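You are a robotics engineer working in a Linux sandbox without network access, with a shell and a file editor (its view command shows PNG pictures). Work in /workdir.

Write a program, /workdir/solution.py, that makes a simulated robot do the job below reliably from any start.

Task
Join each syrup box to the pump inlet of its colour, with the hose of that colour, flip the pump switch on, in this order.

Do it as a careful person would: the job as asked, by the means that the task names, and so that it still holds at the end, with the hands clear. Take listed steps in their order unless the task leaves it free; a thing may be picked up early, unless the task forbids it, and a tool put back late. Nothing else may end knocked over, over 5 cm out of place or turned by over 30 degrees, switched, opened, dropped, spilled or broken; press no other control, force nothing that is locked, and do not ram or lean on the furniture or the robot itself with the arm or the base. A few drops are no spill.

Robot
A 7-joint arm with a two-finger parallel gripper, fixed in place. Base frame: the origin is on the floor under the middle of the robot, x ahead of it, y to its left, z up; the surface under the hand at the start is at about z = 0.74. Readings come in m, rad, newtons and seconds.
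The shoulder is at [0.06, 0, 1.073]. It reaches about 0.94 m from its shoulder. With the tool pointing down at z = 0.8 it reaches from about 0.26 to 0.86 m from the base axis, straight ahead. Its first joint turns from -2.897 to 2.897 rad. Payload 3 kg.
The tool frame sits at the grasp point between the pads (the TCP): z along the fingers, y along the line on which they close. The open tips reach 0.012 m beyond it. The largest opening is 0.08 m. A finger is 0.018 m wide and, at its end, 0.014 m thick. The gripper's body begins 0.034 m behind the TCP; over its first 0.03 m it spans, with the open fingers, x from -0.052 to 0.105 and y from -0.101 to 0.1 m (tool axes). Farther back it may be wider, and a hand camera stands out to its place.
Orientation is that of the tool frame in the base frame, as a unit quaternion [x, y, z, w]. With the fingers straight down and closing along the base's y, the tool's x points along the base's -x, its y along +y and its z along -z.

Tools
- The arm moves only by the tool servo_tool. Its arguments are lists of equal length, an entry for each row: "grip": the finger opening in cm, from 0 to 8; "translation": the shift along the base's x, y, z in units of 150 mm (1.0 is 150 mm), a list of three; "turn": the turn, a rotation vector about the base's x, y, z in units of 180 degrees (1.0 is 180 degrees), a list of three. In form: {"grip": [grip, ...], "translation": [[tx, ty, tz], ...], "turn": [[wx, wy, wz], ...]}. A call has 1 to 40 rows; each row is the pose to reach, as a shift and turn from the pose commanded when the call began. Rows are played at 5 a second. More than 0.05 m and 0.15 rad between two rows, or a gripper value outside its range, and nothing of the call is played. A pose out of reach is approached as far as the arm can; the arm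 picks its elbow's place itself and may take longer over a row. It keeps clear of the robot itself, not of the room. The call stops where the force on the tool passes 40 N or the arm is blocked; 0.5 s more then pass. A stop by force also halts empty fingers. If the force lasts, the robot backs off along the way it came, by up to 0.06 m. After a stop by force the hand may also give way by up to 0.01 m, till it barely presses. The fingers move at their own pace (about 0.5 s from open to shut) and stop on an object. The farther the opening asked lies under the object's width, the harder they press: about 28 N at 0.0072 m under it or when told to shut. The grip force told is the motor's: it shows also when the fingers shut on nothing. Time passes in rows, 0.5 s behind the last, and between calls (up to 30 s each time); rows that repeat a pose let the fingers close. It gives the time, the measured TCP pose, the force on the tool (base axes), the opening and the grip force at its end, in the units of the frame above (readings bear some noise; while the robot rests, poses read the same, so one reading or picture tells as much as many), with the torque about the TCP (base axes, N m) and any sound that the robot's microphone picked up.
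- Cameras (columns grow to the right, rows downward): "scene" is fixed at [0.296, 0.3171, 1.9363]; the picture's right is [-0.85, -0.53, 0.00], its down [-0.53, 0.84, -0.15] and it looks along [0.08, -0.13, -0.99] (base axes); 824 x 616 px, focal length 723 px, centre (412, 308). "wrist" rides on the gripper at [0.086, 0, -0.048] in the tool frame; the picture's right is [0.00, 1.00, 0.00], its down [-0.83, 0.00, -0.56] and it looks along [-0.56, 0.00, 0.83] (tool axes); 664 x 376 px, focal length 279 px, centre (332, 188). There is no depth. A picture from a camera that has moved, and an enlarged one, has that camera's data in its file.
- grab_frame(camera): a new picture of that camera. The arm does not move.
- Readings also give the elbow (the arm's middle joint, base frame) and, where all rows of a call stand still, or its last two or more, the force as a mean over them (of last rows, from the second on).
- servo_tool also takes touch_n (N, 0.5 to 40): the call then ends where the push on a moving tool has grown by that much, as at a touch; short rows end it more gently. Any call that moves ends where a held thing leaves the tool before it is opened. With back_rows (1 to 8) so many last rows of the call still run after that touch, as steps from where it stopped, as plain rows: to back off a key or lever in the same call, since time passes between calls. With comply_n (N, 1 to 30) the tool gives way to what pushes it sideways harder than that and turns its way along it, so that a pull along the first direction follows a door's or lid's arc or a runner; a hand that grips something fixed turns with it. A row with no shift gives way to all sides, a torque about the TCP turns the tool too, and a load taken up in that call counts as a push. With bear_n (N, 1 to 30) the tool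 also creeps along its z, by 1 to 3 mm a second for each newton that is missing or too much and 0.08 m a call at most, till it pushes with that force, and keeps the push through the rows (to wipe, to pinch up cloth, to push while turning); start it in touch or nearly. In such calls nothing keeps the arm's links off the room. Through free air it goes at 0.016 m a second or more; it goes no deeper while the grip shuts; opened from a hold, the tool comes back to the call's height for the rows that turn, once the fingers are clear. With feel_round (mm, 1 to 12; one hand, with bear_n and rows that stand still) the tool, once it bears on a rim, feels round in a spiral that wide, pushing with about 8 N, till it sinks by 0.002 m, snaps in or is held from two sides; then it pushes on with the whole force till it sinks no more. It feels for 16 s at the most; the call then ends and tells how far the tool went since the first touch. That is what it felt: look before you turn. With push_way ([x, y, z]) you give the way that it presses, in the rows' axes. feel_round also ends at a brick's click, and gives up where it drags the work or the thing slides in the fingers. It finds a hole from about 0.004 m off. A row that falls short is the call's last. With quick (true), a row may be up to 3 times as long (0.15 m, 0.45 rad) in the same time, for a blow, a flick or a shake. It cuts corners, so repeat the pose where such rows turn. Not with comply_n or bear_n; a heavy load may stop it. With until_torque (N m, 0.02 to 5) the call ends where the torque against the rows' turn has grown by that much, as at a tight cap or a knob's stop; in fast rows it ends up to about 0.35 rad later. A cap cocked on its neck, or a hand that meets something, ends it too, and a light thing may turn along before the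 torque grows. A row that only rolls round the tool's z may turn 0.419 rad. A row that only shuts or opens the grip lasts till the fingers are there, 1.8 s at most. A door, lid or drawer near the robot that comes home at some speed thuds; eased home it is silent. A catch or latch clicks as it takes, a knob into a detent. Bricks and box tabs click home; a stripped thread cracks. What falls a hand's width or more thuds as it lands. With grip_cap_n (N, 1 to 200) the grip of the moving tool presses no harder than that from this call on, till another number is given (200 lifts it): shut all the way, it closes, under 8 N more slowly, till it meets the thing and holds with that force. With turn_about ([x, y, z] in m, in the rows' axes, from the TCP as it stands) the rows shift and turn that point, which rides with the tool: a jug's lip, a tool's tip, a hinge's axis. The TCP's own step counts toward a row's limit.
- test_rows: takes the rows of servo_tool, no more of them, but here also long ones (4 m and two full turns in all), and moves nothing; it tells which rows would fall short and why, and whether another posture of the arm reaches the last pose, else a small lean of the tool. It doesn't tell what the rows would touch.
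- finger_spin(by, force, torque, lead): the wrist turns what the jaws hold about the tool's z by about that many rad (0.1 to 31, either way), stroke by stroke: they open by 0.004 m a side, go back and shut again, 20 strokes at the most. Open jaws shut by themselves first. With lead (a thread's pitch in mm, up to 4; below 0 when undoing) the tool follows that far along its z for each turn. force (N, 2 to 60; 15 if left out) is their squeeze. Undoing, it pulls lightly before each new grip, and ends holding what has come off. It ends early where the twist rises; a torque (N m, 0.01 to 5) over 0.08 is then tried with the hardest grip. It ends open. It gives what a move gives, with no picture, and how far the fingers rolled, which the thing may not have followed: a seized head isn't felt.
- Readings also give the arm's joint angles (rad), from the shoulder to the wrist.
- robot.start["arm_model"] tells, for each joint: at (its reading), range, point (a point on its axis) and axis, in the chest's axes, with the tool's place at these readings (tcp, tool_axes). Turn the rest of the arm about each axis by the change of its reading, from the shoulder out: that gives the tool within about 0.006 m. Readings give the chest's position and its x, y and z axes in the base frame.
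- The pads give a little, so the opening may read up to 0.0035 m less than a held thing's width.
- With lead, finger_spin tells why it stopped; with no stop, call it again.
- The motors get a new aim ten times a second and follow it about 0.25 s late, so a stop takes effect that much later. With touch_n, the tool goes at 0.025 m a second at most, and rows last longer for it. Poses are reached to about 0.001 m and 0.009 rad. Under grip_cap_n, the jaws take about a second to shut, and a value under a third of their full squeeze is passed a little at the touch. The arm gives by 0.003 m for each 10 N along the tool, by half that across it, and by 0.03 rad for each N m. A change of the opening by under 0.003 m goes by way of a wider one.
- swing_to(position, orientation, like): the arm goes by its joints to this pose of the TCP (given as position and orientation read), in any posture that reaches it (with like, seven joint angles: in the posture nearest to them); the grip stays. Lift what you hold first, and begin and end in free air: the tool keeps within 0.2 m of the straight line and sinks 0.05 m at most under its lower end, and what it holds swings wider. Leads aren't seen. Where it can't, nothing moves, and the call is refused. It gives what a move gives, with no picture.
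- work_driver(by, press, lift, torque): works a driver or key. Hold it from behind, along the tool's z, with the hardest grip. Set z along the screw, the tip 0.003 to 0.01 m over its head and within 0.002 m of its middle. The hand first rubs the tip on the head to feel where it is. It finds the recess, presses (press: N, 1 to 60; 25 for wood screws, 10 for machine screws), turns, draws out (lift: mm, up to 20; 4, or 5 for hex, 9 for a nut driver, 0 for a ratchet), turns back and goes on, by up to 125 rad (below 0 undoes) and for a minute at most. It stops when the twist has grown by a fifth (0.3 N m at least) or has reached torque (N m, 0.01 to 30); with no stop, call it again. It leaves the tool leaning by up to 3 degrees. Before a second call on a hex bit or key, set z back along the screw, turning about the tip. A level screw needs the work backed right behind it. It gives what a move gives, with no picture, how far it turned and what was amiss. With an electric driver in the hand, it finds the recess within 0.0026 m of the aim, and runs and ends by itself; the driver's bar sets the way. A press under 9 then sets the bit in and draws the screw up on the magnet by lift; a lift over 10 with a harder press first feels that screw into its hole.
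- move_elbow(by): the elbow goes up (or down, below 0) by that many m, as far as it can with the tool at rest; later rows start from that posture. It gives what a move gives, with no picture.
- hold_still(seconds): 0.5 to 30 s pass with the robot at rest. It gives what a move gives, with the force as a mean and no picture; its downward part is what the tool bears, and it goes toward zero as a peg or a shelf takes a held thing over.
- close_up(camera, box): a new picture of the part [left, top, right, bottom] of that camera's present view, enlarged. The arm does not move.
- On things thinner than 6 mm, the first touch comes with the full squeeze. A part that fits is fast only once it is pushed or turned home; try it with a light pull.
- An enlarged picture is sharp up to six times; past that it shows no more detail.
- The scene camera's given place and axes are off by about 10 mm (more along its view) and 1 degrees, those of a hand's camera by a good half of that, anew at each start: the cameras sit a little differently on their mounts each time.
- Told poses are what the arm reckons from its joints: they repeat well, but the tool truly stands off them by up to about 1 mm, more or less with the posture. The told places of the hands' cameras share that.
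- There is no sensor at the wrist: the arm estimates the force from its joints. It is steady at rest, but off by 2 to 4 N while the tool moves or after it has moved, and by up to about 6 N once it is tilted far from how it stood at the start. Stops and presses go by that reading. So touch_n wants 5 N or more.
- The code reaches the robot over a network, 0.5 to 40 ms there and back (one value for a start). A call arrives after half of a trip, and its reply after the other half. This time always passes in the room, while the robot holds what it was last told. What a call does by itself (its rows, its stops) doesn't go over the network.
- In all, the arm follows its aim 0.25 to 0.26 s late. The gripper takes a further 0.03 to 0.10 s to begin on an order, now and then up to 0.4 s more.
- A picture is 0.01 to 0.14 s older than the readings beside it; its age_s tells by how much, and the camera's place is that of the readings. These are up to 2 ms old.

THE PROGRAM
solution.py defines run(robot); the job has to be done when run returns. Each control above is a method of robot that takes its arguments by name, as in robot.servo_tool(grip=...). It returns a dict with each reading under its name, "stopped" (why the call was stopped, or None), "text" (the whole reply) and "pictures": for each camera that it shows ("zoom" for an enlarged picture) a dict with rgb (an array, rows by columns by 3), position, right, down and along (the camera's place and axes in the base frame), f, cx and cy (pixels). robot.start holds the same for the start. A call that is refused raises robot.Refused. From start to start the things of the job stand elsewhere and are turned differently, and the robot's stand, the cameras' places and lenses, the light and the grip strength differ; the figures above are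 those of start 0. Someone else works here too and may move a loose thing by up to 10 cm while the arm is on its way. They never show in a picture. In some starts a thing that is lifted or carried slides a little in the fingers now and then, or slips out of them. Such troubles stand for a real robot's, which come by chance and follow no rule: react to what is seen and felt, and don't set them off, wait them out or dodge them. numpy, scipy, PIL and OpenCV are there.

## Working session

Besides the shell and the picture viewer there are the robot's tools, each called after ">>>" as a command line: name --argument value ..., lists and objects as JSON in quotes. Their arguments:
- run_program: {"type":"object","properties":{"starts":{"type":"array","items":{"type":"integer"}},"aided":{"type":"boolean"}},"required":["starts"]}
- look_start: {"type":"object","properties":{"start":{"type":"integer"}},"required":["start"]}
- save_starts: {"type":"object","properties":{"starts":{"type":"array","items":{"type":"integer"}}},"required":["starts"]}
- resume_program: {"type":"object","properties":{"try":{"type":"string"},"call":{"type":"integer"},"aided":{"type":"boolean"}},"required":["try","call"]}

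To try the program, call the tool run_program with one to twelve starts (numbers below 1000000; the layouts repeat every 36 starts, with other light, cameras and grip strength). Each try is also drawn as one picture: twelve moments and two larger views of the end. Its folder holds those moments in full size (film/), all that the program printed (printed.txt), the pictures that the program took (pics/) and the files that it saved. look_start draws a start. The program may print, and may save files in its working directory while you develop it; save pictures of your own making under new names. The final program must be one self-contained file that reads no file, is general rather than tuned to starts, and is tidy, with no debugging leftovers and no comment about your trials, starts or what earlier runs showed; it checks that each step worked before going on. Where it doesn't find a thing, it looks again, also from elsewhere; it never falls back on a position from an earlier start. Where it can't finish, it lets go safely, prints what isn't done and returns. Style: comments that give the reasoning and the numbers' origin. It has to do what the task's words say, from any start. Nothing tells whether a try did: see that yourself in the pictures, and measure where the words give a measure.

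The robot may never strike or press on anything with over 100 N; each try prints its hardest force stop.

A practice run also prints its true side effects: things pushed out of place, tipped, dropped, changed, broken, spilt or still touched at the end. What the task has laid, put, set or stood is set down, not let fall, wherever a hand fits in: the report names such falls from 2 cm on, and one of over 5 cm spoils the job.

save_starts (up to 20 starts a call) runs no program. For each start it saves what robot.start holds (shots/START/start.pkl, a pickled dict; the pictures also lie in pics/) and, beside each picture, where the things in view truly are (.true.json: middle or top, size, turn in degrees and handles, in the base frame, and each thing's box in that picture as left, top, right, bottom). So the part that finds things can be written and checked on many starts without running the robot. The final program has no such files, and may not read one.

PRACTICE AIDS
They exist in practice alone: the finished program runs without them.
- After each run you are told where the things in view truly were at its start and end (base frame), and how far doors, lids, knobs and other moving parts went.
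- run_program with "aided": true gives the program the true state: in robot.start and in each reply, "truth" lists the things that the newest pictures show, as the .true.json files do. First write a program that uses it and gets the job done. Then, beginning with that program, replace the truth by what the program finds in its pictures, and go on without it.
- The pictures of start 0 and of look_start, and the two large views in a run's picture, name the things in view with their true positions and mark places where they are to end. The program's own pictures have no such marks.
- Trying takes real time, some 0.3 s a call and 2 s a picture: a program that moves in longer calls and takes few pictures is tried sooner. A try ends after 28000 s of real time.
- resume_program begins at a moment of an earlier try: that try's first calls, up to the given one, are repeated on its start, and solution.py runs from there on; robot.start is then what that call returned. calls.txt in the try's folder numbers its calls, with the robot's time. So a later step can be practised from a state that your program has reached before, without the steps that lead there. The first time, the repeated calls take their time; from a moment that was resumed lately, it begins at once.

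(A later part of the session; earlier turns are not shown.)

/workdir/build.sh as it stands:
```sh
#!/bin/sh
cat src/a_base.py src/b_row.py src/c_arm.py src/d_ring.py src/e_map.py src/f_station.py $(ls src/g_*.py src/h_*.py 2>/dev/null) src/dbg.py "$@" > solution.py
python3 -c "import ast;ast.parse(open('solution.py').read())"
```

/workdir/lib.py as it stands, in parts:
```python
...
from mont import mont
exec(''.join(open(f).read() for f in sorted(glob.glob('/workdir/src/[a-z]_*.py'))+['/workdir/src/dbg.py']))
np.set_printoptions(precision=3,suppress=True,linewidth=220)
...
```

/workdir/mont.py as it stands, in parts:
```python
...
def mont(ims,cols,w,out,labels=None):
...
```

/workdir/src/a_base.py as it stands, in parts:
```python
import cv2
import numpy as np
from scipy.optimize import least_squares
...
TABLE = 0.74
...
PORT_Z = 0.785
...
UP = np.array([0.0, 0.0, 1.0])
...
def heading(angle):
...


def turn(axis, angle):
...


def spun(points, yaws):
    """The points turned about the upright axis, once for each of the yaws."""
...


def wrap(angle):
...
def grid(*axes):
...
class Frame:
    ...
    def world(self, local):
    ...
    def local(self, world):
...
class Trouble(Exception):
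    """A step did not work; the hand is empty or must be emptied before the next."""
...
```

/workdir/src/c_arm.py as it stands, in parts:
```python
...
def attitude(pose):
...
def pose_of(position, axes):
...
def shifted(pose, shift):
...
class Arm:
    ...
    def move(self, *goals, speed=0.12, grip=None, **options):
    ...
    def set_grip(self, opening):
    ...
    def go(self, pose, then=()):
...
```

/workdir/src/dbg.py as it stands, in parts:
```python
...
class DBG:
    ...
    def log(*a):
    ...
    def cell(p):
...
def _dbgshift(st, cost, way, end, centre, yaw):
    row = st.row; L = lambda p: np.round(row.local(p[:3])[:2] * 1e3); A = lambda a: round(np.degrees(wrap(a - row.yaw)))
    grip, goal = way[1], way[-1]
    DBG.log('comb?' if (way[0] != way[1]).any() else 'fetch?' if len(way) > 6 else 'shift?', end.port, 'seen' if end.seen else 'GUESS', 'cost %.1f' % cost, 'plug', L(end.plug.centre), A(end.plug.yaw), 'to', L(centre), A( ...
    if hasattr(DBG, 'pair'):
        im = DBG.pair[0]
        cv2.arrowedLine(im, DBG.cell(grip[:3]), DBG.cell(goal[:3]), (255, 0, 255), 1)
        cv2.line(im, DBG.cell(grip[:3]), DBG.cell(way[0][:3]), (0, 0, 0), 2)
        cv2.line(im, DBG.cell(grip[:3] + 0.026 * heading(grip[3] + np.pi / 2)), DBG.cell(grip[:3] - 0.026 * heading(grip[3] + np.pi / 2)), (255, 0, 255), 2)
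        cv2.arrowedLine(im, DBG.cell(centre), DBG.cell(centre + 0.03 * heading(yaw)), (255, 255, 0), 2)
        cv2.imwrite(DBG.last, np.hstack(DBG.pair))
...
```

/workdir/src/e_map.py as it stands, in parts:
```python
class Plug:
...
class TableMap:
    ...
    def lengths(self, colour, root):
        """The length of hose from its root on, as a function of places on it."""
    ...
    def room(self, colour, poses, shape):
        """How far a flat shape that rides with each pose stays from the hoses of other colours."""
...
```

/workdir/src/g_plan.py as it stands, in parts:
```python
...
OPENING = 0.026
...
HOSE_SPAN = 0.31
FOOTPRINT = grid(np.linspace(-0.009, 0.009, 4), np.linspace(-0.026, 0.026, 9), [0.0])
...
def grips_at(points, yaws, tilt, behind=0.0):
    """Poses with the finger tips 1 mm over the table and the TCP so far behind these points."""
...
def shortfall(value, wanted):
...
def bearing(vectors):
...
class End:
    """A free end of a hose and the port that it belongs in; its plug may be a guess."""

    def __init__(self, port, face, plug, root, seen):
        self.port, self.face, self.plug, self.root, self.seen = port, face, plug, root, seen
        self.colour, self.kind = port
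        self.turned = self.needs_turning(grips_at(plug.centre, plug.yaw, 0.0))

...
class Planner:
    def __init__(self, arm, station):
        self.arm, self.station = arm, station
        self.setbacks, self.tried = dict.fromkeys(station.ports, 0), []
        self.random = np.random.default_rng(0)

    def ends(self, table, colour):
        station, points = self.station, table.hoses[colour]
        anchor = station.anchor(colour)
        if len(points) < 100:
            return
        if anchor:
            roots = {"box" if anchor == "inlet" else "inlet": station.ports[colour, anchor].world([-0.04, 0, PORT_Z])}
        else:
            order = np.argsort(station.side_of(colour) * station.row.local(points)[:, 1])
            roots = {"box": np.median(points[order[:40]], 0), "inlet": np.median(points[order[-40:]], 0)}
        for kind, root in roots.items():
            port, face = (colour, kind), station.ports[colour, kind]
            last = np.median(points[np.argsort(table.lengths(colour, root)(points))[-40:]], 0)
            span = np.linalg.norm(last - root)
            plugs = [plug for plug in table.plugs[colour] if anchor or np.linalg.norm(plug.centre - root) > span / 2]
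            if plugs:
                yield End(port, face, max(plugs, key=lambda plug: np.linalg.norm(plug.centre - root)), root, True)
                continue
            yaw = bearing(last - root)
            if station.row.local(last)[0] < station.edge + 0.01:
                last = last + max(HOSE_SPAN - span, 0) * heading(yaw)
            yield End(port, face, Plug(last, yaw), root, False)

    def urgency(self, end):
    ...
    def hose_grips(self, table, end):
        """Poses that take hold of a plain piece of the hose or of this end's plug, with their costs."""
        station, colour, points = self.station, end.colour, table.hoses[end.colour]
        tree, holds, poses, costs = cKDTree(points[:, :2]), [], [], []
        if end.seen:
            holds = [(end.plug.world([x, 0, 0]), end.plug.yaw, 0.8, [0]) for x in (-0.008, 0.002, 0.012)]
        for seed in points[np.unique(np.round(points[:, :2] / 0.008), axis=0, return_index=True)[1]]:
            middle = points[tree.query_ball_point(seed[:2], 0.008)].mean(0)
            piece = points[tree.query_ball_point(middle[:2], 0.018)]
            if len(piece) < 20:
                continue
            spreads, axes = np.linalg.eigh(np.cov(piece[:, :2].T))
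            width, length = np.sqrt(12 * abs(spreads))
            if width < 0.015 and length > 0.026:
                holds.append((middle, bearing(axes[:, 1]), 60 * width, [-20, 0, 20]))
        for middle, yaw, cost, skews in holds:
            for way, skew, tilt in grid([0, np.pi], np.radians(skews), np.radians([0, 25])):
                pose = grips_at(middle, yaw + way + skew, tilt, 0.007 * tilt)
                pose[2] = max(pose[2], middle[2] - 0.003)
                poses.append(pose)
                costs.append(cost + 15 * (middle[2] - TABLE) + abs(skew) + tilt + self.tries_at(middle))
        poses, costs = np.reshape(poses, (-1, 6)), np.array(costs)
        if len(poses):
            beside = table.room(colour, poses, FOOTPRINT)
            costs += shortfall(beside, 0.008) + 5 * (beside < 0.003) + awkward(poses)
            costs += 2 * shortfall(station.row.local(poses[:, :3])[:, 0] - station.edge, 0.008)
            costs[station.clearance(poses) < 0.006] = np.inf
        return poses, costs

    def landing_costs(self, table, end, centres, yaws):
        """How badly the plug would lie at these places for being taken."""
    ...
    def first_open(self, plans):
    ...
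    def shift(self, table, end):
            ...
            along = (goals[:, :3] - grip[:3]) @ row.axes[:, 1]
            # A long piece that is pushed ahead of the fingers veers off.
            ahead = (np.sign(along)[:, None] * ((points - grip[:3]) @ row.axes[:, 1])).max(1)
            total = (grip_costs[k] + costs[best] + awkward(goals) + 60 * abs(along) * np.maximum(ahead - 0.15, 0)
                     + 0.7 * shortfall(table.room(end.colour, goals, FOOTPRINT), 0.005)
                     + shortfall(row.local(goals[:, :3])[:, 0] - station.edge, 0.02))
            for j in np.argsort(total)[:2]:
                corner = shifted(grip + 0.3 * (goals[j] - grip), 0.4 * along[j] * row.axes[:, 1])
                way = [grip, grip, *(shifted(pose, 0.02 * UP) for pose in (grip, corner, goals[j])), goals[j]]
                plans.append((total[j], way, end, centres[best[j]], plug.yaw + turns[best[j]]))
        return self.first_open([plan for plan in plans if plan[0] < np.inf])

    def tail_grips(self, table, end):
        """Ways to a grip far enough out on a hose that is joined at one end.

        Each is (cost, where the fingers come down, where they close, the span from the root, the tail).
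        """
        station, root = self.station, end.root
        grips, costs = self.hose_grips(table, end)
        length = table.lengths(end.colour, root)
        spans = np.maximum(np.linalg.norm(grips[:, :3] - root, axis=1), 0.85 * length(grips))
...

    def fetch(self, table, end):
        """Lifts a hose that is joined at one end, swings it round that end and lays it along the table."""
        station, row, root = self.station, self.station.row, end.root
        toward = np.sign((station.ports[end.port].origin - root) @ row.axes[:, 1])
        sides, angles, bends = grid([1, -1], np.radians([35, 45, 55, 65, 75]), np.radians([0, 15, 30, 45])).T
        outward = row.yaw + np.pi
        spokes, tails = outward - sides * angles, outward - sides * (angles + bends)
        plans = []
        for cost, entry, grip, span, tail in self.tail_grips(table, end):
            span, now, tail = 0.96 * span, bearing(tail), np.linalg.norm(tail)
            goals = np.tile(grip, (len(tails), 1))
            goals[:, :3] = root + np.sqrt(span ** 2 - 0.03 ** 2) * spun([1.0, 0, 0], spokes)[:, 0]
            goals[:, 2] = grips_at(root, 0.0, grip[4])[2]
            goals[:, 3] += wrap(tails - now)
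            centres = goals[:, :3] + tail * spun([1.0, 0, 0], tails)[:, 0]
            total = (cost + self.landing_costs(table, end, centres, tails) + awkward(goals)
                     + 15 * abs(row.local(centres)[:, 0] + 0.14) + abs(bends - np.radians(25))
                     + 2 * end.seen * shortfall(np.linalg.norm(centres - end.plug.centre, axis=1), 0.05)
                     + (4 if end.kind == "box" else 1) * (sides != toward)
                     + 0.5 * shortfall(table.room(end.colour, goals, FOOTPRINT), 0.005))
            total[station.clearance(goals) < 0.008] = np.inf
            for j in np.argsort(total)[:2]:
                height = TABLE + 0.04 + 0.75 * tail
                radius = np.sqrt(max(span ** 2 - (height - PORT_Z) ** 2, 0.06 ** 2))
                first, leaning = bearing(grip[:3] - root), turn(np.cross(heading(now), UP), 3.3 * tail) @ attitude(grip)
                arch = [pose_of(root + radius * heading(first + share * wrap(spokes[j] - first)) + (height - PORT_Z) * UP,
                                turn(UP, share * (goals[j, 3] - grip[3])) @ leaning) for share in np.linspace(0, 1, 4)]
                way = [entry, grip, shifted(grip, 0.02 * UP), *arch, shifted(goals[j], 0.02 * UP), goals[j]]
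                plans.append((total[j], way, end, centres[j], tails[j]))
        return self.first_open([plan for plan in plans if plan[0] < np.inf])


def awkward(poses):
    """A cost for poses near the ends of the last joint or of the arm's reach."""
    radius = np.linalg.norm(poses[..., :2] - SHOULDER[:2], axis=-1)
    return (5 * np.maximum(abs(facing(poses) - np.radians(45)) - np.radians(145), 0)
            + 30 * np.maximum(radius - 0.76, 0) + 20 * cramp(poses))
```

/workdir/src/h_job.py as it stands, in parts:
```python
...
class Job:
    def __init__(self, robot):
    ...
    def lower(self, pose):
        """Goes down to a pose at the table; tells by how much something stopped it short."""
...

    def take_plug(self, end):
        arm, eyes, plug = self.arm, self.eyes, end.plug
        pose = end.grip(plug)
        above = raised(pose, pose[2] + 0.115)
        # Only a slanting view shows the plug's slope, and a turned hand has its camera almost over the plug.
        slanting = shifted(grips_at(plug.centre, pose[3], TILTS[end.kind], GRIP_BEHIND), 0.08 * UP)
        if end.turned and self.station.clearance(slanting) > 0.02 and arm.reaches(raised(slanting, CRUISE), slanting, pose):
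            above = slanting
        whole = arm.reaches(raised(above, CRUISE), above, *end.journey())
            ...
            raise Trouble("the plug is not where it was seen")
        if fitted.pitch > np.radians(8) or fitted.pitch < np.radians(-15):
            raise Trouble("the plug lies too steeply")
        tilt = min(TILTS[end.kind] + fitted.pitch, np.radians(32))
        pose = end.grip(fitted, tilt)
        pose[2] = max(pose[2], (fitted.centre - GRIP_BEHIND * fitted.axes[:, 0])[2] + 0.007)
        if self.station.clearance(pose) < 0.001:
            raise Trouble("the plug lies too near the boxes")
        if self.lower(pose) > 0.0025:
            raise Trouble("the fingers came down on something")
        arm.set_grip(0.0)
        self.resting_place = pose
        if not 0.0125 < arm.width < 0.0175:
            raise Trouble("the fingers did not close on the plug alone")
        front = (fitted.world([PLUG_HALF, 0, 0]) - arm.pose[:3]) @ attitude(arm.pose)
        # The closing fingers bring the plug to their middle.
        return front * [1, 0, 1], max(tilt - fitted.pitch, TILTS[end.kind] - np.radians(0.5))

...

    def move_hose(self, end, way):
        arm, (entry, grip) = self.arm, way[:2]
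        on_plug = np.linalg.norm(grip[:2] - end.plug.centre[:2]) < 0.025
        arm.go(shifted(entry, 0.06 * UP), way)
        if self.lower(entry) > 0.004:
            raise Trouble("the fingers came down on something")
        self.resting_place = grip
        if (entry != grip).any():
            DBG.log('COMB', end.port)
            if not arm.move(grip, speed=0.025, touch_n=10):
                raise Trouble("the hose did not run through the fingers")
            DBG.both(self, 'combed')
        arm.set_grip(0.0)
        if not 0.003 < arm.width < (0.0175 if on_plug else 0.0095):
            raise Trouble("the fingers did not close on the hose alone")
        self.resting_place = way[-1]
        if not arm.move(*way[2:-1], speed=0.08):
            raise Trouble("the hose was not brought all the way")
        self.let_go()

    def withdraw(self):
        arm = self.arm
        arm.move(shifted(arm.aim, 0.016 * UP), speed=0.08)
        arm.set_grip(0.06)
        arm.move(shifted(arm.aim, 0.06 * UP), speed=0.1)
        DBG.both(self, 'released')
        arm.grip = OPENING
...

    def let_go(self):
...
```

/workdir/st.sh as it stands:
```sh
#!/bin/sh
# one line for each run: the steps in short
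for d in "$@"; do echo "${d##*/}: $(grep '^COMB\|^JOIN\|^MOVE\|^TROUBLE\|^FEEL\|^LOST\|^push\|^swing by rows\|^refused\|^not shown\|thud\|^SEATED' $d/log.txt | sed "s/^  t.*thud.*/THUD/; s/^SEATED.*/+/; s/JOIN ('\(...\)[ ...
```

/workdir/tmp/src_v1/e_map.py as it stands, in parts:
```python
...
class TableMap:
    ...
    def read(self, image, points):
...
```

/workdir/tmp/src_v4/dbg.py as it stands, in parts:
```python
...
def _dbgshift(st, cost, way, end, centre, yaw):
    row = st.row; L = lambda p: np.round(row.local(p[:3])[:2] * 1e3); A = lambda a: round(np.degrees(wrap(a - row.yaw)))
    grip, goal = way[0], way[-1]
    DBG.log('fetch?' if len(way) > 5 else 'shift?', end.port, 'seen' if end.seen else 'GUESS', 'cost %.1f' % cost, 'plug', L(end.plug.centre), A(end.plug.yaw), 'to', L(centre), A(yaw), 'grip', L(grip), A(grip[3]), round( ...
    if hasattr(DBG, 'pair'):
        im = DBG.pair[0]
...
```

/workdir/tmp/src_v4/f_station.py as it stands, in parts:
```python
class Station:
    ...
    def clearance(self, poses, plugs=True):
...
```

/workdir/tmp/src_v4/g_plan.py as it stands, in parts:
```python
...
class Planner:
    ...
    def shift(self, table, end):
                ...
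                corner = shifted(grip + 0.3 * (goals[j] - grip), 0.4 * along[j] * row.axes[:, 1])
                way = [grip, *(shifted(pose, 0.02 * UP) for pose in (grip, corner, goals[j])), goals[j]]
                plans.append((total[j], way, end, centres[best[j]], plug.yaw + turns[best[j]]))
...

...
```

View /workdir/tmp/m.png

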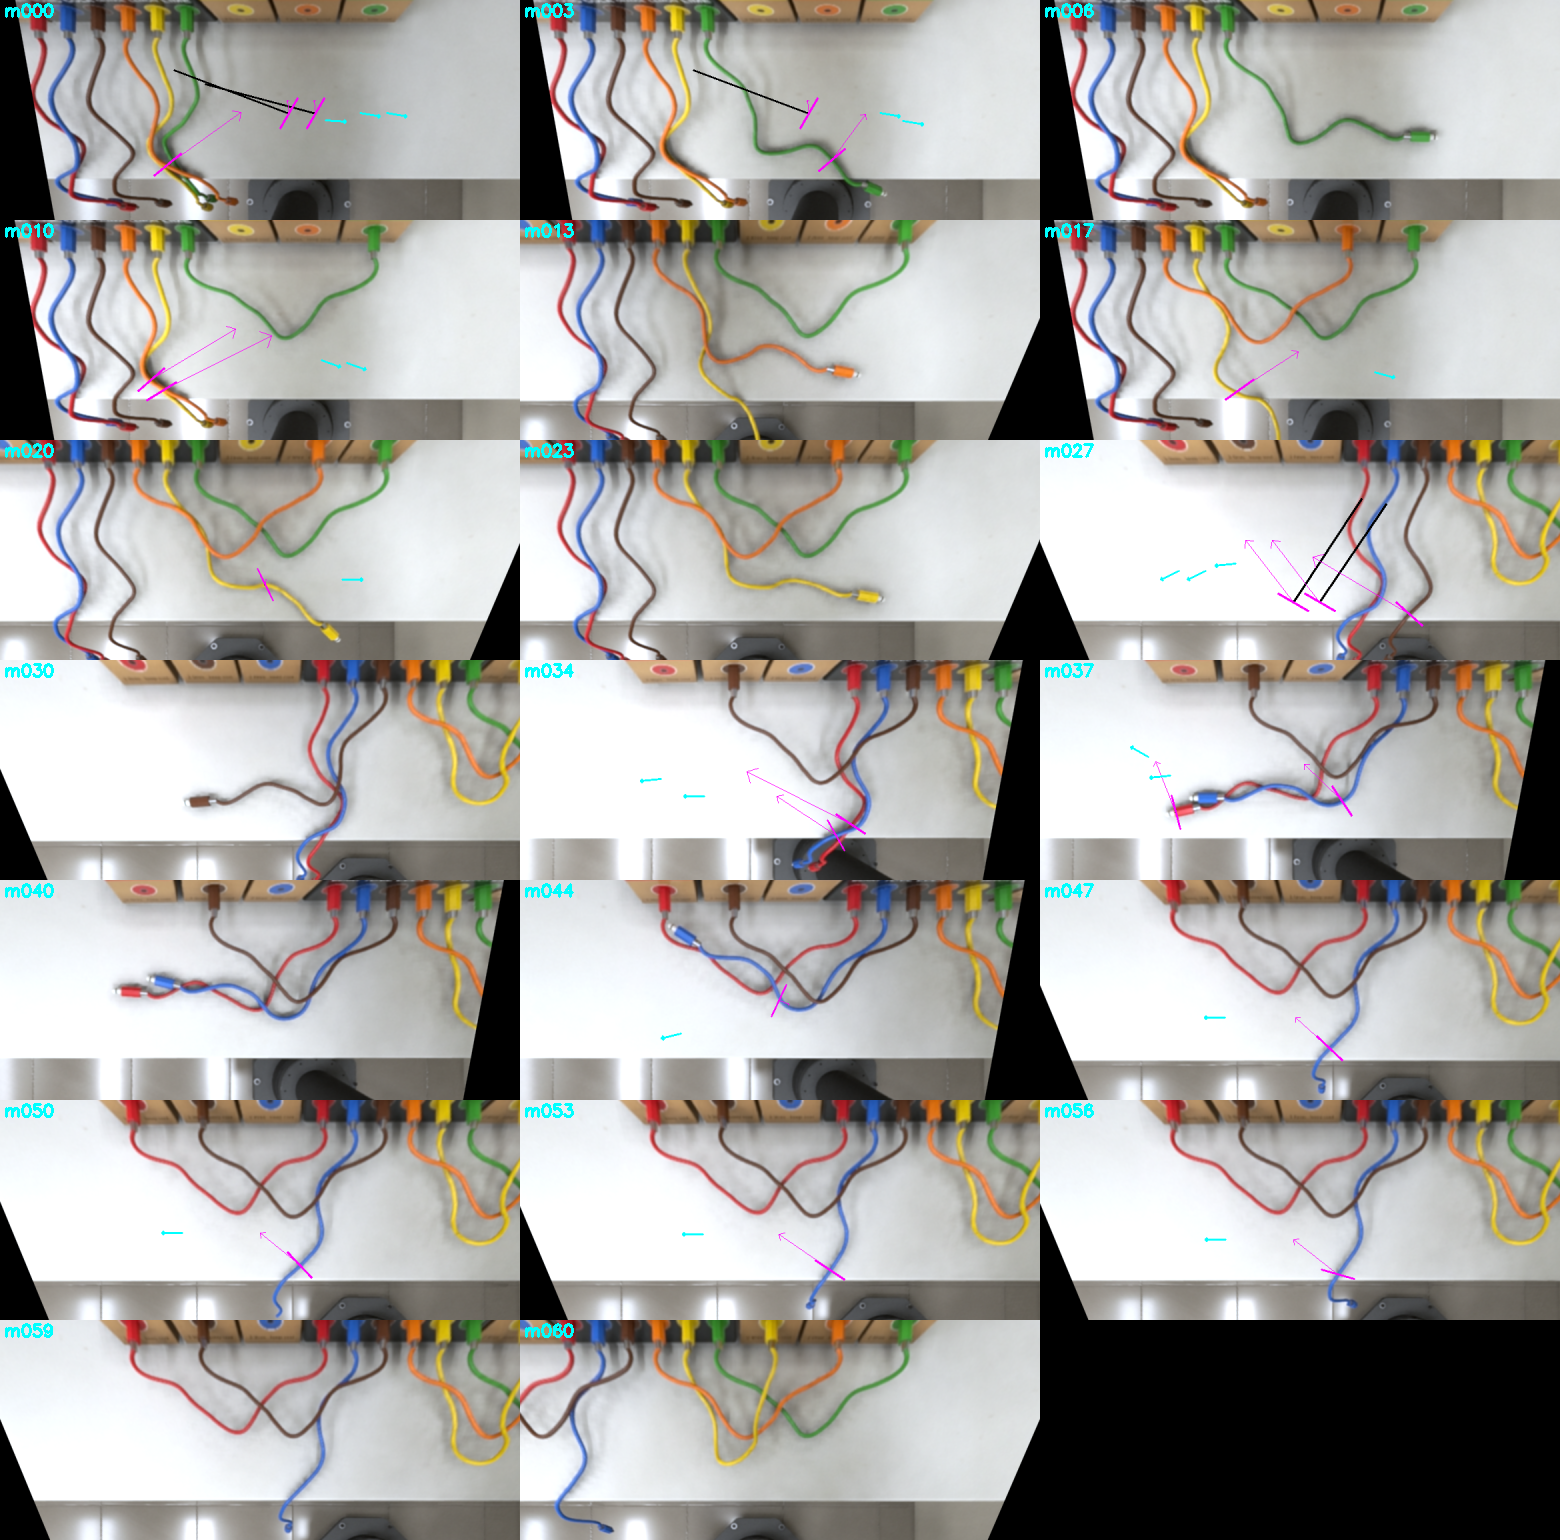

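>>> resume_program --try "020_start66" --call 488

```text
start 66: the program ran to its end; ended at 904 s after 270 calls; force stops 1, the hardest at 44 N; side effects: none; picture: runs/023_start66/film.png
truly, at the start (base frame, m): brown hose middle [0.524, 0.016, 0.745]; brown hose plug middle [0.671, 0.124, 0.748], turned -40.0 degrees; brown hose plug middle [0.44, -0.147, 0.748], turned 140.0 degrees; orange hose middle [0.29, -0.43, 0.744]; orange hose plug middle [0.406, -0.295, 0.748], turned -39.0 degrees; orange hose plug middle [0.18, -0.57, 0.748], turned 141.0 degrees; red hose middle [0.412, -0.104, 0.744]; red hose plug middle [0.539, 0.02, 0.748], turned -45.0 degrees; red hose plug middle [0.289, -0.234, 0.748], turned 135.0 degrees; green hose middle [0.201, -0.356, 0.744]; green hose plug middle [0.344, -0.25, 0.748], turned -52.0 degrees; blue hose middle [0.61, -0.144, 0.744]; blue hose plug middle [0.732, -0.013, 0.748], turned -42.0 degrees; blue hose plug middle [0.494, -0.278, 0.748], turned 138.0 degrees; yellow hose middle [0.211, -0.475, 0.746]; yellow hose plug middle [0.321, -0.334, 0.748], turned -33.0 degrees
truly, at the end (base frame, m): brown hose middle [0.346, -0.191, 0.732]; brown hose plug middle [0.3, -0.091, 0.591], turned -2.0 degrees; brown hose plug middle [0.472, -0.312, 0.784], turned -135.0 degrees; orange hose middle [0.282, -0.294, 0.765]; orange hose plug middle [0.444, -0.341, 0.784], turned -134.0 degrees; red hose middle [0.413, -0.126, 0.745]; red hose plug middle [0.34, -0.022, 0.634], turned 46.0 degrees; red hose plug middle [0.527, -0.255, 0.785], turned -134.0 degrees; green hose middle [0.265, -0.289, 0.74]; green hose plug middle [0.388, -0.399, 0.785], turned -135.0 degrees; blue hose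 middle [0.409, -0.136, 0.749]; blue hose plug middle [0.357, -0.017, 0.637], turned 33.0 degrees; blue hose plug middle [0.5, -0.284, 0.785], turned -135.0 degrees; yellow hose middle [0.298, -0.344, 0.761]; yellow hose plug middle [0.416, -0.37, 0.785], turned -133.0 degrees; yellow hose plug middle [0.337, -0.447, 0.784], turned -129.0 degrees
6 ['pop', 'pop', 'snap', 'snap']
```

```bash
cd /workdir && ./st.sh runs/023_start66; grep -B2 'did not close' runs/022_start46/log.txt | cut -c1-150| sed 's/  */ /g'; grep -B3 'pop\|passed its limit' runs/023_start66/log.txt | cut -c1-220 | sed 's/  */ /g'| head -14; python3 - <<'E'
import glob,cv2
from mont import mont
fs=sorted(glob.glob('runs/022_start46/b*.jpg')); print([f[-18:] for f in fs][-8:])
fs=fs[:1]+[f for f in fs if f.split('/')[-1][:4] in('b048','b049','b051','b054','b057')]
ims=[cv2.resize(cv2.imread(f),(780,251)) for f in fs]+[cv2.imread(f)[:251,:780] for f in sorted(glob.glob('runs/023_start66/m*.png'))[:4]]
mont(ims,2,780,'tmp/m.png',[f[-18:] for f in fs]+list('1234'))
E
```

```text
023_start66: mgre.b cgre.b [the hose did not run through the fingers] not shown ('orange', 'inlet') LOST ('orange', 'inlet') not shown ('green', 'inlet') LOST ('green', 'inlet') mgre.i [down on sth] mgre.i [the fingers did not close on the hose alone] mgre.i not shown ('orange', 'box') LOST ('orange', 'box') mora.i Jora.i FEEL [the plug did not latch] Jgre.i+ mora.i Jora.i refused+ not shown ('orange', 'inlet') LOST ('orange', 'inlet') 
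 t376.4 [0.3857, -0.0725, 0.7537] [60.2, 0.2, 0.1] F [1.3, 1.3, -0.3] w 0.0264 q [-0.5, 0.3, 0.1, 2.8, -0.9, 0.0, -0.6] 
 t377.3 [0.3856, -0.0725, 0.7537] [60.2, 0.2, 0.1] F [0.9, 1.2, -0.6] w 0.0 q [-0.5, 0.3, 0.1, 2.8, -0.9, 0.0, -0.6] 
TROUBLE the fingers did not close on the hose alone
 t617.9 [0.2872, -0.361, 0.7726] [-23.1, 24.9, -0.3] F [4.1, 1.4, -1.5] w 0.0586 q [-0.6, 0.4, -0.3, 2.5, 2.0, 0.3, -2.4] 
 t619.1 [0.2899, -0.3613, 0.8304] [-23.0, 25.0, 0.4] F [11.4, -1.4, -7.8] w 0.0588 q [-0.6, 0.2, -0.3, 2.6, 1.7, 0.3, -2.1] 
 t620.6 [0.29, -0.3616, 0.8494] [-23.1, 25.1, 0.3] F [10.5, -2.1, -10.5] w 0.0256 q [-0.6, 0.1, -0.3, 2.6, 1.6, 0.2, -2.0] 
 t621.7 [0.2914, -0.3604, 0.8929] [-22.9, 25.2, 0.8] F [-1.0, 0.8, 1.8] w 0.026 q [-0.6, -0.0, -0.3, 2.7, 1.2, 0.2, -1.7] stopped in row 3: the force on the tool passed its limit at 44 N (the readi pop 
--
 t673.7 [0.2615, -0.405, 0.7879] [-74.3, -0.2, -0.1] F [1.9, 0.0, 1.3] w 0.0256 q [-1.1, 0.3, -0.0, 2.5, 0.0, 0.3, 0.2] 
 t675.6 [0.262, -0.4043, 0.7686] [-74.3, -0.2, -0.1] F [1.9, -1.6, 2.0] w 0.0256 q [-1.1, 0.4, -0.0, 2.5, 0.0, 0.2, 0.2] 
 t676.6 [0.262, -0.4042, 0.7687] [-74.3, -0.2, 0.0] F [2.2, -0.9, 1.1] w 0.008 q [-1.1, 0.4, -0.0, 2.5, 0.0, 0.2, 0.2] 
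 t679.5 [0.1325, -0.4646, 0.7881] [-49.5, 0.3, -0.0] F [1.6, -0.5, 0.5] w 0.0076 q [-1.5, 0.4, 0.0, 2.5, -0.0, 0.3, -0.5] pop 
['rt46/b048_down.jpg', '/b049_released.jpg', 'rt46/b051_down.jpg', '/b052_released.jpg', 'rt46/b054_down.jpg', '/b055_released.jpg', 'rt46/b057_down.jpg', '/b058_released.jpg']
```

View /workdir/tmp/m.png

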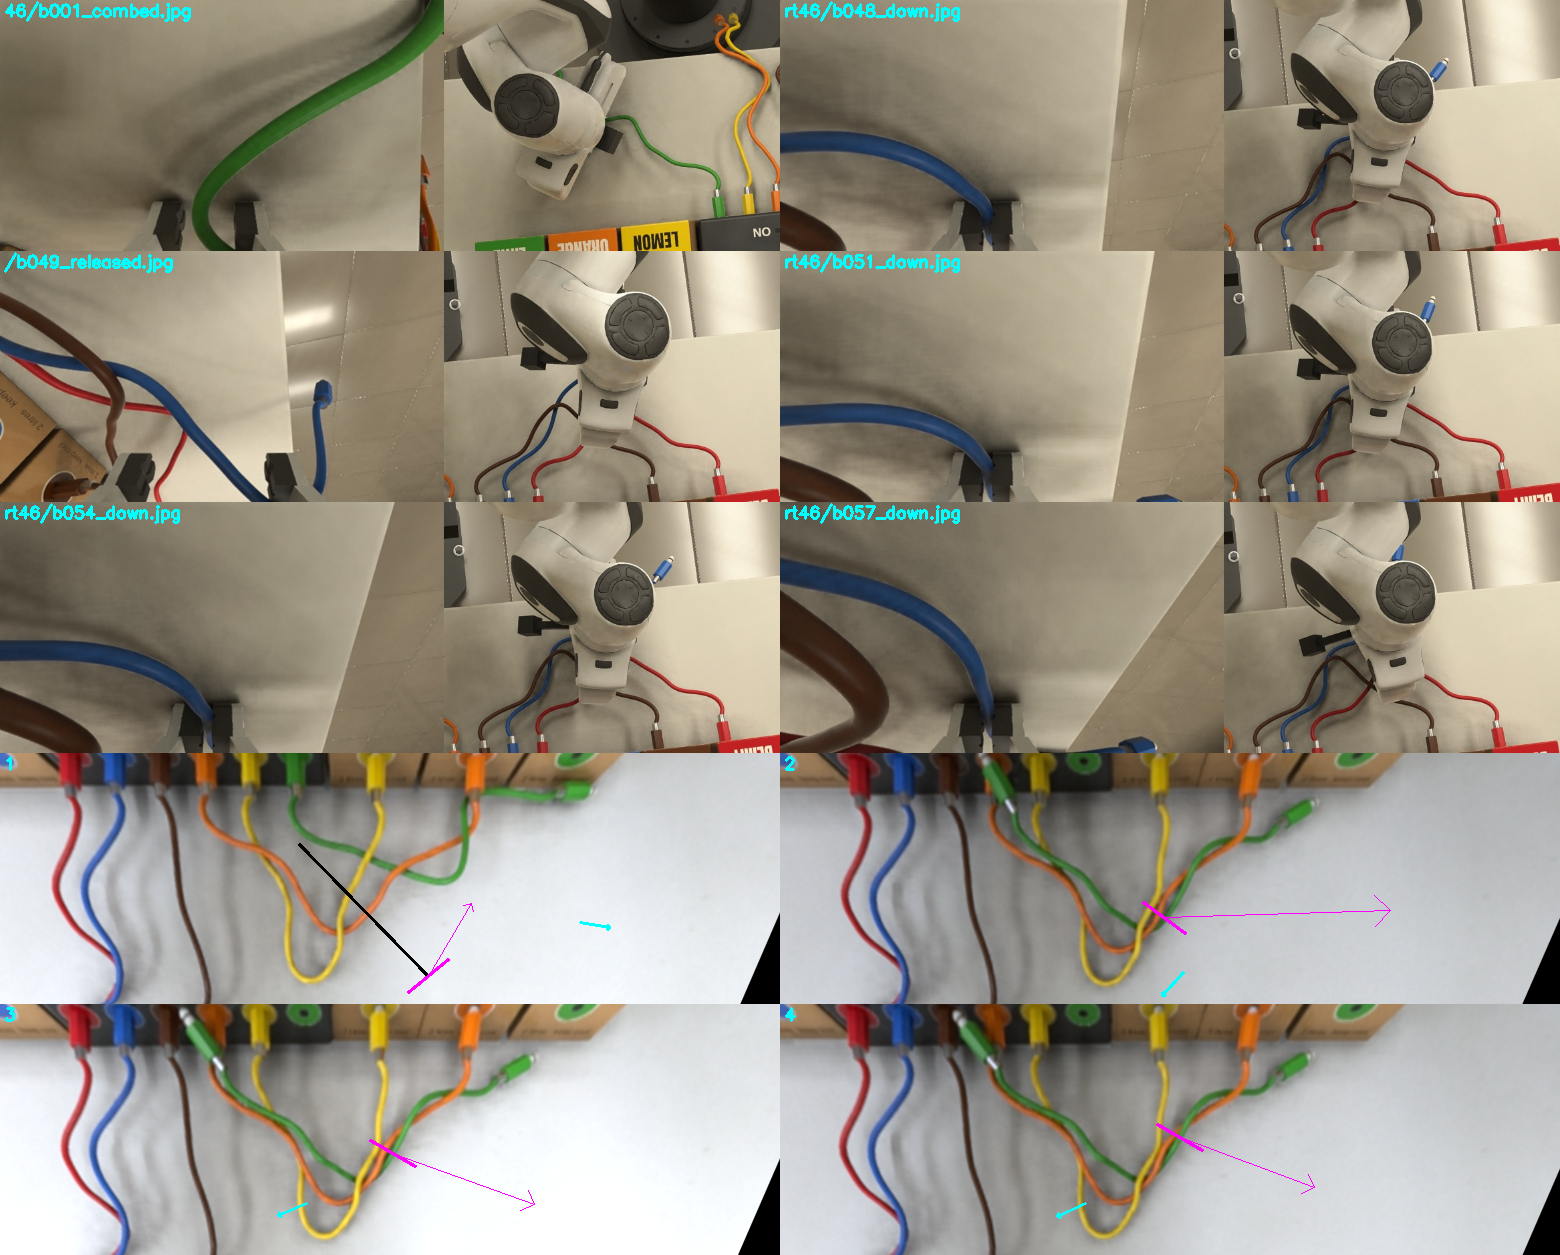

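```bash
cd /workdir && cp -r src tmp/src_comb && python3 - <<'E'
def sub(f,a,b):
    s=open(f).read(); assert s.count(a)==1,(f,a,s.count(a)); open(f,'w').write(s.replace(a,b))
def cut(f,a,b,new):
    s=open(f).read(); i=s.index(a); j=s.index(b,i); open(f,'w').write(s[:i]+new+s[j:])
sub('src/g_plan.py','way = [grip, grip, *(shifted','way = [grip, *(shifted')
sub('src/g_plan.py','5 * (beside < 0.003) + awkward(poses)','2 * (beside < 0.003) + awkward(poses)')
cut('src/g_plan.py','    def tail_grips(self, table, end):','def awkward(poses):','''    def fetch(self, table, end):
        """Lifts a hose that is joined at one end, swings it round that end and lays it along the table."""
        station, row, root = self.station, self.station.row, end.root
        toward = np.sign((station.ports[end.port].origin - root) @ row.axes[:, 1])
        sides, angles, bends = grid([1, -1], np.radians([35, 45, 55, 65, 75]), np.radians([0, 15, 30, 45])).T
        outward = row.yaw + np.pi
        spokes, tails = outward - sides * angles, outward - sides * (angles + bends)
        # A hanging tail has bends that are not seen. Each time it falls off again, it is turned farther in.
        extra = end.hanging * np.radians(15 + 25 * (self.fallen[end.port] % 3))
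        grips, grip_costs = self.hose_grips(table, end)
        spans = np.maximum(np.linalg.norm(grips[:, :3] - root, axis=1), 0.85 * table.lengths(end.colour, root)(grips))
        grip_costs = np.where(spans > 0.13, grip_costs + 8 * np.maximum(0.28 - spans, 0)
                              + 25 * np.maximum(0.19 - spans, 0), np.inf)
        plans = []
        for k in np.argsort(grip_costs)[:60]:
            grip, span = grips[k], 0.96 * spans[k]
            tail = np.linalg.norm(end.plug.centre - grip[:3]) if end.seen else max(HOSE_SPAN - spans[k], 0.03)
            now = end.plug.yaw if end.hanging else bearing(end.plug.world([0.03 * end.seen, 0, 0]) - grip[:3])
            goals = np.tile(grip, (len(tails), 1))
            goals[:, :3] = root + np.sqrt(span ** 2 - 0.03 ** 2) * spun([1.0, 0, 0], spokes)[:, 0]
            goals[:, 2] = grips_at(root, 0.0, grip[4])[2]
            goals[:, 3] += wrap(tails - now) - sides * extra
            centres = goals[:, :3] + tail * spun([1.0, 0, 0], tails)[:, 0]
            total = (grip_costs[k] + self.landing_costs(table, end, centres, tails) + awkward(goals)
                     + 15 * abs(row.local(centres)[:, 0] + 0.14) + abs(bends - np.radians(25))
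                     + 2 * end.seen * shortfall(np.linalg.norm(centres - end.plug.centre, axis=1), 0.05)
                     + (4 if end.kind == "box" else 1) * (sides != toward)
                     + 0.5 * shortfall(table.room(end.colour, goals, FOOTPRINT), 0.005))
            total[station.clearance(goals) < 0.008] = np.inf
            for j in np.argsort(total)[:2]:
                height = TABLE + 0.04 + 0.75 * tail
                radius = np.sqrt(max(span ** 2 - (height - PORT_Z) ** 2, 0.06 ** 2))
                first, leaning = bearing(grip[:3] - root), turn(np.cross(heading(now), UP), 3.3 * tail) @ attitude(grip)
                arch = [pose_of(root + radius * heading(first + share * wrap(spokes[j] - first)) + (height - PORT_Z) * UP,
                                turn(UP, share * (goals[j, 3] - grip[3])) @ leaning) for share in np.linspace(0, 1, 4)]
                way = [grip, shifted(grip, 0.02 * UP), *arch, shifted(goals[j], 0.02 * UP), goals[j]]
                plans.append((total[j], way, end, centres[j], tails[j]))
        return self.first_open([plan for plan in plans if plan[0] < np.inf])


''')
sub('src/g_plan.py','''    def __init__(self, port, face, plug, root, seen):
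        self.port, self.face, self.plug, self.root, self.seen = port, face, plug, root, seen
''','''    def __init__(self, port, face, plug, root, seen, hanging=False):
        self.port, self.face, self.plug, self.root = port, face, plug, root
        self.seen, self.hanging = seen, hanging
''')
sub('src/g_plan.py','''            yaw = bearing(last - root)
            if station.row.local(last)[0] < station.edge + 0.01:
                last = last + max(HOSE_SPAN - span, 0) * heading(yaw)
            yield End(port, face, Plug(last, yaw), root, False)
''','''            yaw, hanging = bearing(last - root), station.row.local(last)[0] < station.edge + 0.01
            last = last + hanging * max(HOSE_SPAN - span, 0) * heading(yaw)
            yield End(port, face, Plug(last, yaw), root, False, hanging and span < 0.26)
''')
sub('src/g_plan.py','self.setbacks, self.tried = dict.fromkeys(station.ports, 0), []','self.setbacks, self.fallen, self.tried = Counter(), Counter(), []')
sub('src/a_base.py','import cv2\n','from collections import Counter\n\nimport cv2\n')
cut('src/h_job.py','    def move_hose(self','    def withdraw(self','''    def move_hose(self, end, way):
        arm, grip = self.arm, way[0]
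        on_plug = np.linalg.norm(grip[:2] - end.plug.centre[:2]) < 0.025
        arm.go(shifted(grip, 0.06 * UP), way)
        self.straddle(grip, 0.004)
        arm.set_grip(0.0)
        self.resting_place = grip
        if not 0.003 < arm.width < (0.0175 if on_plug else 0.0095):
            raise Trouble("the fingers did not close on the hose alone")
        if not arm.move(*way[1:-1], speed=0.04, touch_n=9):
            raise Trouble("the hose was held back")
        self.resting_place = way[-1]
        self.planner.fallen[end.port] += end.hanging
        self.let_go()

''')
sub('src/h_job.py','''    def take_plug(self, end):''','''    def straddle(self, pose, slack):
        """Sets the open fingers down. One that lands on another hose draws it aside by opening on it."""
        arm = self.arm
        for _ in range(3):
            short = self.lower(pose)
            if short <= slack:
                return
            if short > 0.02:
                break
            DBG.log('SPREAD %.4f' % short)
            arm.move(shifted(arm.pose, -0.0015 * UP))
            arm.set_grip(0.06)
            DBG.both(self, 'spread')
            arm.move(shifted(pose, (short + 0.015) * UP))
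            arm.set_grip(OPENING)
        raise Trouble("the fingers came down on something")

    def take_plug(self, end):''')
sub('src/h_job.py','''        if self.lower(pose) > 0.0025:
            raise Trouble("the fingers came down on something")
''','''        self.straddle(pose, 0.0025)
''')
sub('src/dbg.py',"'comb?' if (way[0] != way[1]).any() else 'fetch?' if len(way) > 6 else 'shift?'","'fetch?' if len(way) > 5 else 'shift?'")
sub('src/dbg.py',"grip, goal = way[1], way[-1]","grip, goal = way[0], way[-1]")
sub('src/dbg.py',"        cv2.line(im, DBG.cell(grip[:3]), DBG.cell(way[0][:3]), (0, 0, 0), 2)\n","")
sub('st.sh',"grep '^COMB","grep '^SPREAD\\|^COMB")
sub('st.sh',"s/MOVE (","s/^SPREAD.*/spread/; s/MOVE (")
sub('st.sh',"| uniq | sed","| awk '$0!=\"refused\"||p!=$0{print} {p=$0}' | sed")
E
python3 mkres.py runs/020_start46 40 'DBG.steps=14;job.work(-1,1);job.work(1,1);job.look_over(1);job.look_over(-1)'
```

```text
308 356.2
```

>>> resume_program --try "020_start46" --call 308

```text
start 46: the program ran to its end; ended at 950 s after 437 calls; force stops 0; side effects: none; picture: runs/024_start46/film.png
truly, at the start (base frame, m): brown hose middle [0.341, 0.424, 0.744]; brown hose plug middle [0.327, 0.601, 0.748], turned 6.0 degrees; brown hose plug middle [0.362, 0.247, 0.748], turned -174.0 degrees; orange hose middle [0.473, 0.018, 0.744]; orange hose plug middle [0.488, 0.195, 0.748], turned -4.0 degrees; orange hose plug middle [0.465, -0.16, 0.748], turned 176.0 degrees; red hose middle [0.431, 0.506, 0.746]; red hose plug middle [0.454, 0.684, 0.748], turned -7.0 degrees; red hose plug middle [0.417, 0.328, 0.749], turned 175.0 degrees; green hose middle [0.348, -0.022, 0.744]; green hose plug middle [0.355, 0.156, 0.748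], turned -1.0 degrees; green hose plug middle [0.348, -0.2, 0.748], turned 179.0 degrees; blue hose middle [0.446, 0.4, 0.744]; blue hose plug middle [0.478, 0.575, 0.748], turned -9.0 degrees; blue hose plug middle [0.42, 0.224, 0.748], turned 171.0 degrees; yellow hose middle [0.424, -0.071, 0.744]
truly, at the end (base frame, m): brown hose middle [0.434, 0.341, 0.779]; brown hose plug middle [0.513, 0.461, 0.785], turned -88.0 degrees; brown hose plug middle [0.513, 0.221, 0.785], turned -92.0 degrees; orange hose middle [0.428, 0.058, 0.786]; orange hose plug middle [0.511, 0.179, 0.785], turned -88.0 degrees; orange hose plug middle [0.512, -0.062, 0.785], turned -90.0 degrees; red hose middle [0.433, 0.428, 0.773]; red hose plug middle [0.511, 0.556, 0.785], turned -88.0 degrees; red hose plug middle [0.512, 0.301, 0.785], turned -92.0 degrees; green hose middle [0.432, -0.025, 0.778]; green hose plug middle [0.512, 0.099, 0.785], turned -89.0 degrees; green hose plug middle [0.512, -0.152, 0.785], turned -91.0 degrees; blue hose middle [0.408, 0.319, 0.775]; blue hose plug middle [0.512, 0.372, 0.785], turned -90.0 degrees; blue hose plug middle [0.511, 0.26, 0.785], turned -91.0 degrees; yellow hose middle [0.415, 0.09, 0.782]
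12 ['snap', 'snap', 'snap', 'snap', 'snap', 'snap']
```

```bash
cd /workdir && ./st.sh runs/024_start46;  python3 mkres.py runs/020_start66 62 'job.work(-1,1);job.look_over(-1)'
```

```text
024_start46: mgre.b spread spread spread [down on sth] mgre.b spread Jgre.b+ mora.b refused Jyel.b+ mora.b Jora.b+ mbro.b Jbro.b+ mred.b [the hose was held back] mred.b [the hose was held back] mblu.b Jblu.b+ mred.b Jred.b+ 
488 597.1
```

>>> resume_program --try "020_start66" --call 488

```text
start 66: the program ran to its end; ended at 744 s after 112 calls; force stops 0; side effects: none; picture: runs/025_start66/film.png
truly, at the start (base frame, m): brown hose middle [0.524, 0.016, 0.745]; brown hose plug middle [0.671, 0.124, 0.748], turned -40.0 degrees; brown hose plug middle [0.44, -0.147, 0.748], turned 140.0 degrees; orange hose middle [0.29, -0.43, 0.744]; orange hose plug middle [0.406, -0.295, 0.748], turned -39.0 degrees; orange hose plug middle [0.18, -0.57, 0.748], turned 141.0 degrees; red hose middle [0.412, -0.104, 0.744]; red hose plug middle [0.539, 0.02, 0.748], turned -45.0 degrees; red hose plug middle [0.289, -0.234, 0.748], turned 135.0 degrees; green hose middle [0.201, -0.356, 0.744]; green hose plug middle [0.344, -0.25, 0.748], turned -52.0 degrees; blue hose middle [0.61, -0.144, 0.744]; blue hose plug middle [0.732, -0.013, 0.748], turned -42.0 degrees; blue hose plug middle [0.494, -0.278, 0.748], turned 138.0 degrees; yellow hose middle [0.211, -0.475, 0.746]; yellow hose plug middle [0.321, -0.334, 0.748], turned -33.0 degrees
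truly, at the end (base frame, m): brown hose middle [0.35, -0.189, 0.736]; brown hose plug middle [0.286, -0.084, 0.601], turned 15.0 degrees; brown hose plug middle [0.483, -0.312, 0.785], turned -136.0 degrees; orange hose middle [0.313, -0.365, 0.772]; orange hose plug middle [0.454, -0.342, 0.785], turned -133.0 degrees; orange hose plug middle [0.28, -0.508, 0.785], turned -138.0 degrees; red hose middle [0.417, -0.127, 0.745]; red hose plug middle [0.327, -0.031, 0.636], turned 60.0 degrees; red hose plug middle [0.539, -0.256, 0.785], turned -135.0 degrees; green hose middle [0.254, -0.433, 0.773]; green hose plug middle [0.397, -0.398, 0.785], turned -134.0 degrees; green hose plug middle [0.22, -0.576, 0.785], turned -136.0 degrees; blue hose middle [0.414, -0.137, 0.749]; blue hose plug middle [0.349, -0.024, 0.636], turned 44.0 degrees; blue hose plug middle [0.511, -0.285, 0.785], turned -136.0 degrees; yellow hose middle [0.314, -0.332, 0.765]
truly, parts that move: pump switch slides from 0 (shut) to 32 (open) mm: 0 at the start, 0 to 0 on the way, 0 at the end
9 ['snap']
```

```bash
cd /workdir && ./st.sh runs/025_start66
```

```text
025_start66: mgre.b mgre.b mgre.b Jgre.b+ refused 
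```

```bash
cd /workdir; grep -B5 'held back' runs/024_start46/log.txt | cut -c1-175 | sed 's/  */ /g; s/q \[[^]]*\]//'; grep -h SPREAD runs/024_start46/log.txt | tr '\n' ' '; grep -h -B2 -A1 '^refused' runs/024_start46/log.txt runs/025_start66/log.txt | cut -c1-150 | sed 's/  */ /g; s/F \[[^]]*\]//' | head -14; ./build.sh
```

```text
 t723.8 [0.3085, 0.2837, 0.7728] [146.6, 0.0, 0.3] F [1.3, 0.6, 0.0] w 0.0264  
 t725.7 [0.3089, 0.2842, 0.7528] [146.8, -0.0, 0.1] F [0.5, -0.6, -1.1] w 0.0264  
 t726.6 [0.3087, 0.2835, 0.753] [146.6, -0.0, 0.1] F [1.5, -1.8, -0.9] w 0.0053  
 t733.1 [0.3408, 0.3087, 0.8779] [135.4, 22.3, 11.1] F [2.5, -0.4, -1.7] w 0.0053  
 t738.5 [0.3888, 0.403, 0.875] [67.2, 22.1, 11.3] F [2.5, -3.8, -3.5] w 0.0053  stopped in row 17: the force on the tool changed by as m
TROUBLE the hose was held back
--
 t764.5 [0.3239, 0.2728, 0.7728] [156.3, 0.1, 0.0] F [0.7, 0.9, -1.5] w 0.0264  
 t766.4 [0.3237, 0.2731, 0.7531] [156.3, 0.1, 0.0] F [1.5, -0.1, 1.2] w 0.0264  
 t767.3 [0.3237, 0.2731, 0.7531] [156.3, 0.1, 0.0] F [1.7, -0.5, 0.7] w 0.005  
 t773.8 [0.3634, 0.2874, 0.887] [153.3, 25.8, 8.8] F [3.4, -1.1, -2.7] w 0.005  
 t779.9 [0.4142, 0.3963, 0.8839] [63.0, 25.5, 9.3] F [1.3, -5.5, -5.7] w 0.005  stopped in row 18: the force on the tool changed by as m
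TROUBLE the hose was held back
SPREAD 0.0054 SPREAD 0.0056 SPREAD 0.0049 SPREAD 0.0056  t519.2 [0.4142, 0.0797, 0.9391] [12.9, 0.0, 0.1]  w 0.0264 q [-2.0, 0.5, 2.2, 2.8, -0.6, 0.8, 0.5] 
swing [-0.2 -0.6 0.4 2.7 0.3 1.3 -0.1] margin 0.33
refused it found no way there; nothing moved [-1.03 -0.13 1.17 2.74 -0.13 1.07 0.17]
refused it found no way there; nothing moved [-1.14 -0.05 1.28 2.74 -0.19 1.04 0.2 ]
refused it found no way there; nothing moved [-1.25 0.02 1.39 2.75 -0.24 1.01 0.23]
 t521.6 [0.3257, 0.0234, 0.8419] [11.1, -32.4, -9.4]  w 0.0264 q [-1.3, 0.1, 1.5, 2.8, -0.3, 1.0, 0.2] 
--
 t736.2 [0.2056, -0.5615, 0.94] [-44.7, 28.8, 0.1]  w 0.0256 q [-1.6, 0.5, 0.2, 1.7, -2.7, -0.6, 2.1] 
swing [-1.2 0.2 -0. 1.9 -0.2 1.5 -0.3] margin 1.09
refused it found no way there; nothing moved [-1.55 -0.32 -0.25 2.1 -1.31 0.39 1.73]
 t738.5 [-0.0037, -0.6318, 1.2943] [-114.0, 72.1, 9.8]  w 0.0256 q [-1.6, -0.2, -0.2, 2.0, -1.6, 0.2, 1.8] 
```

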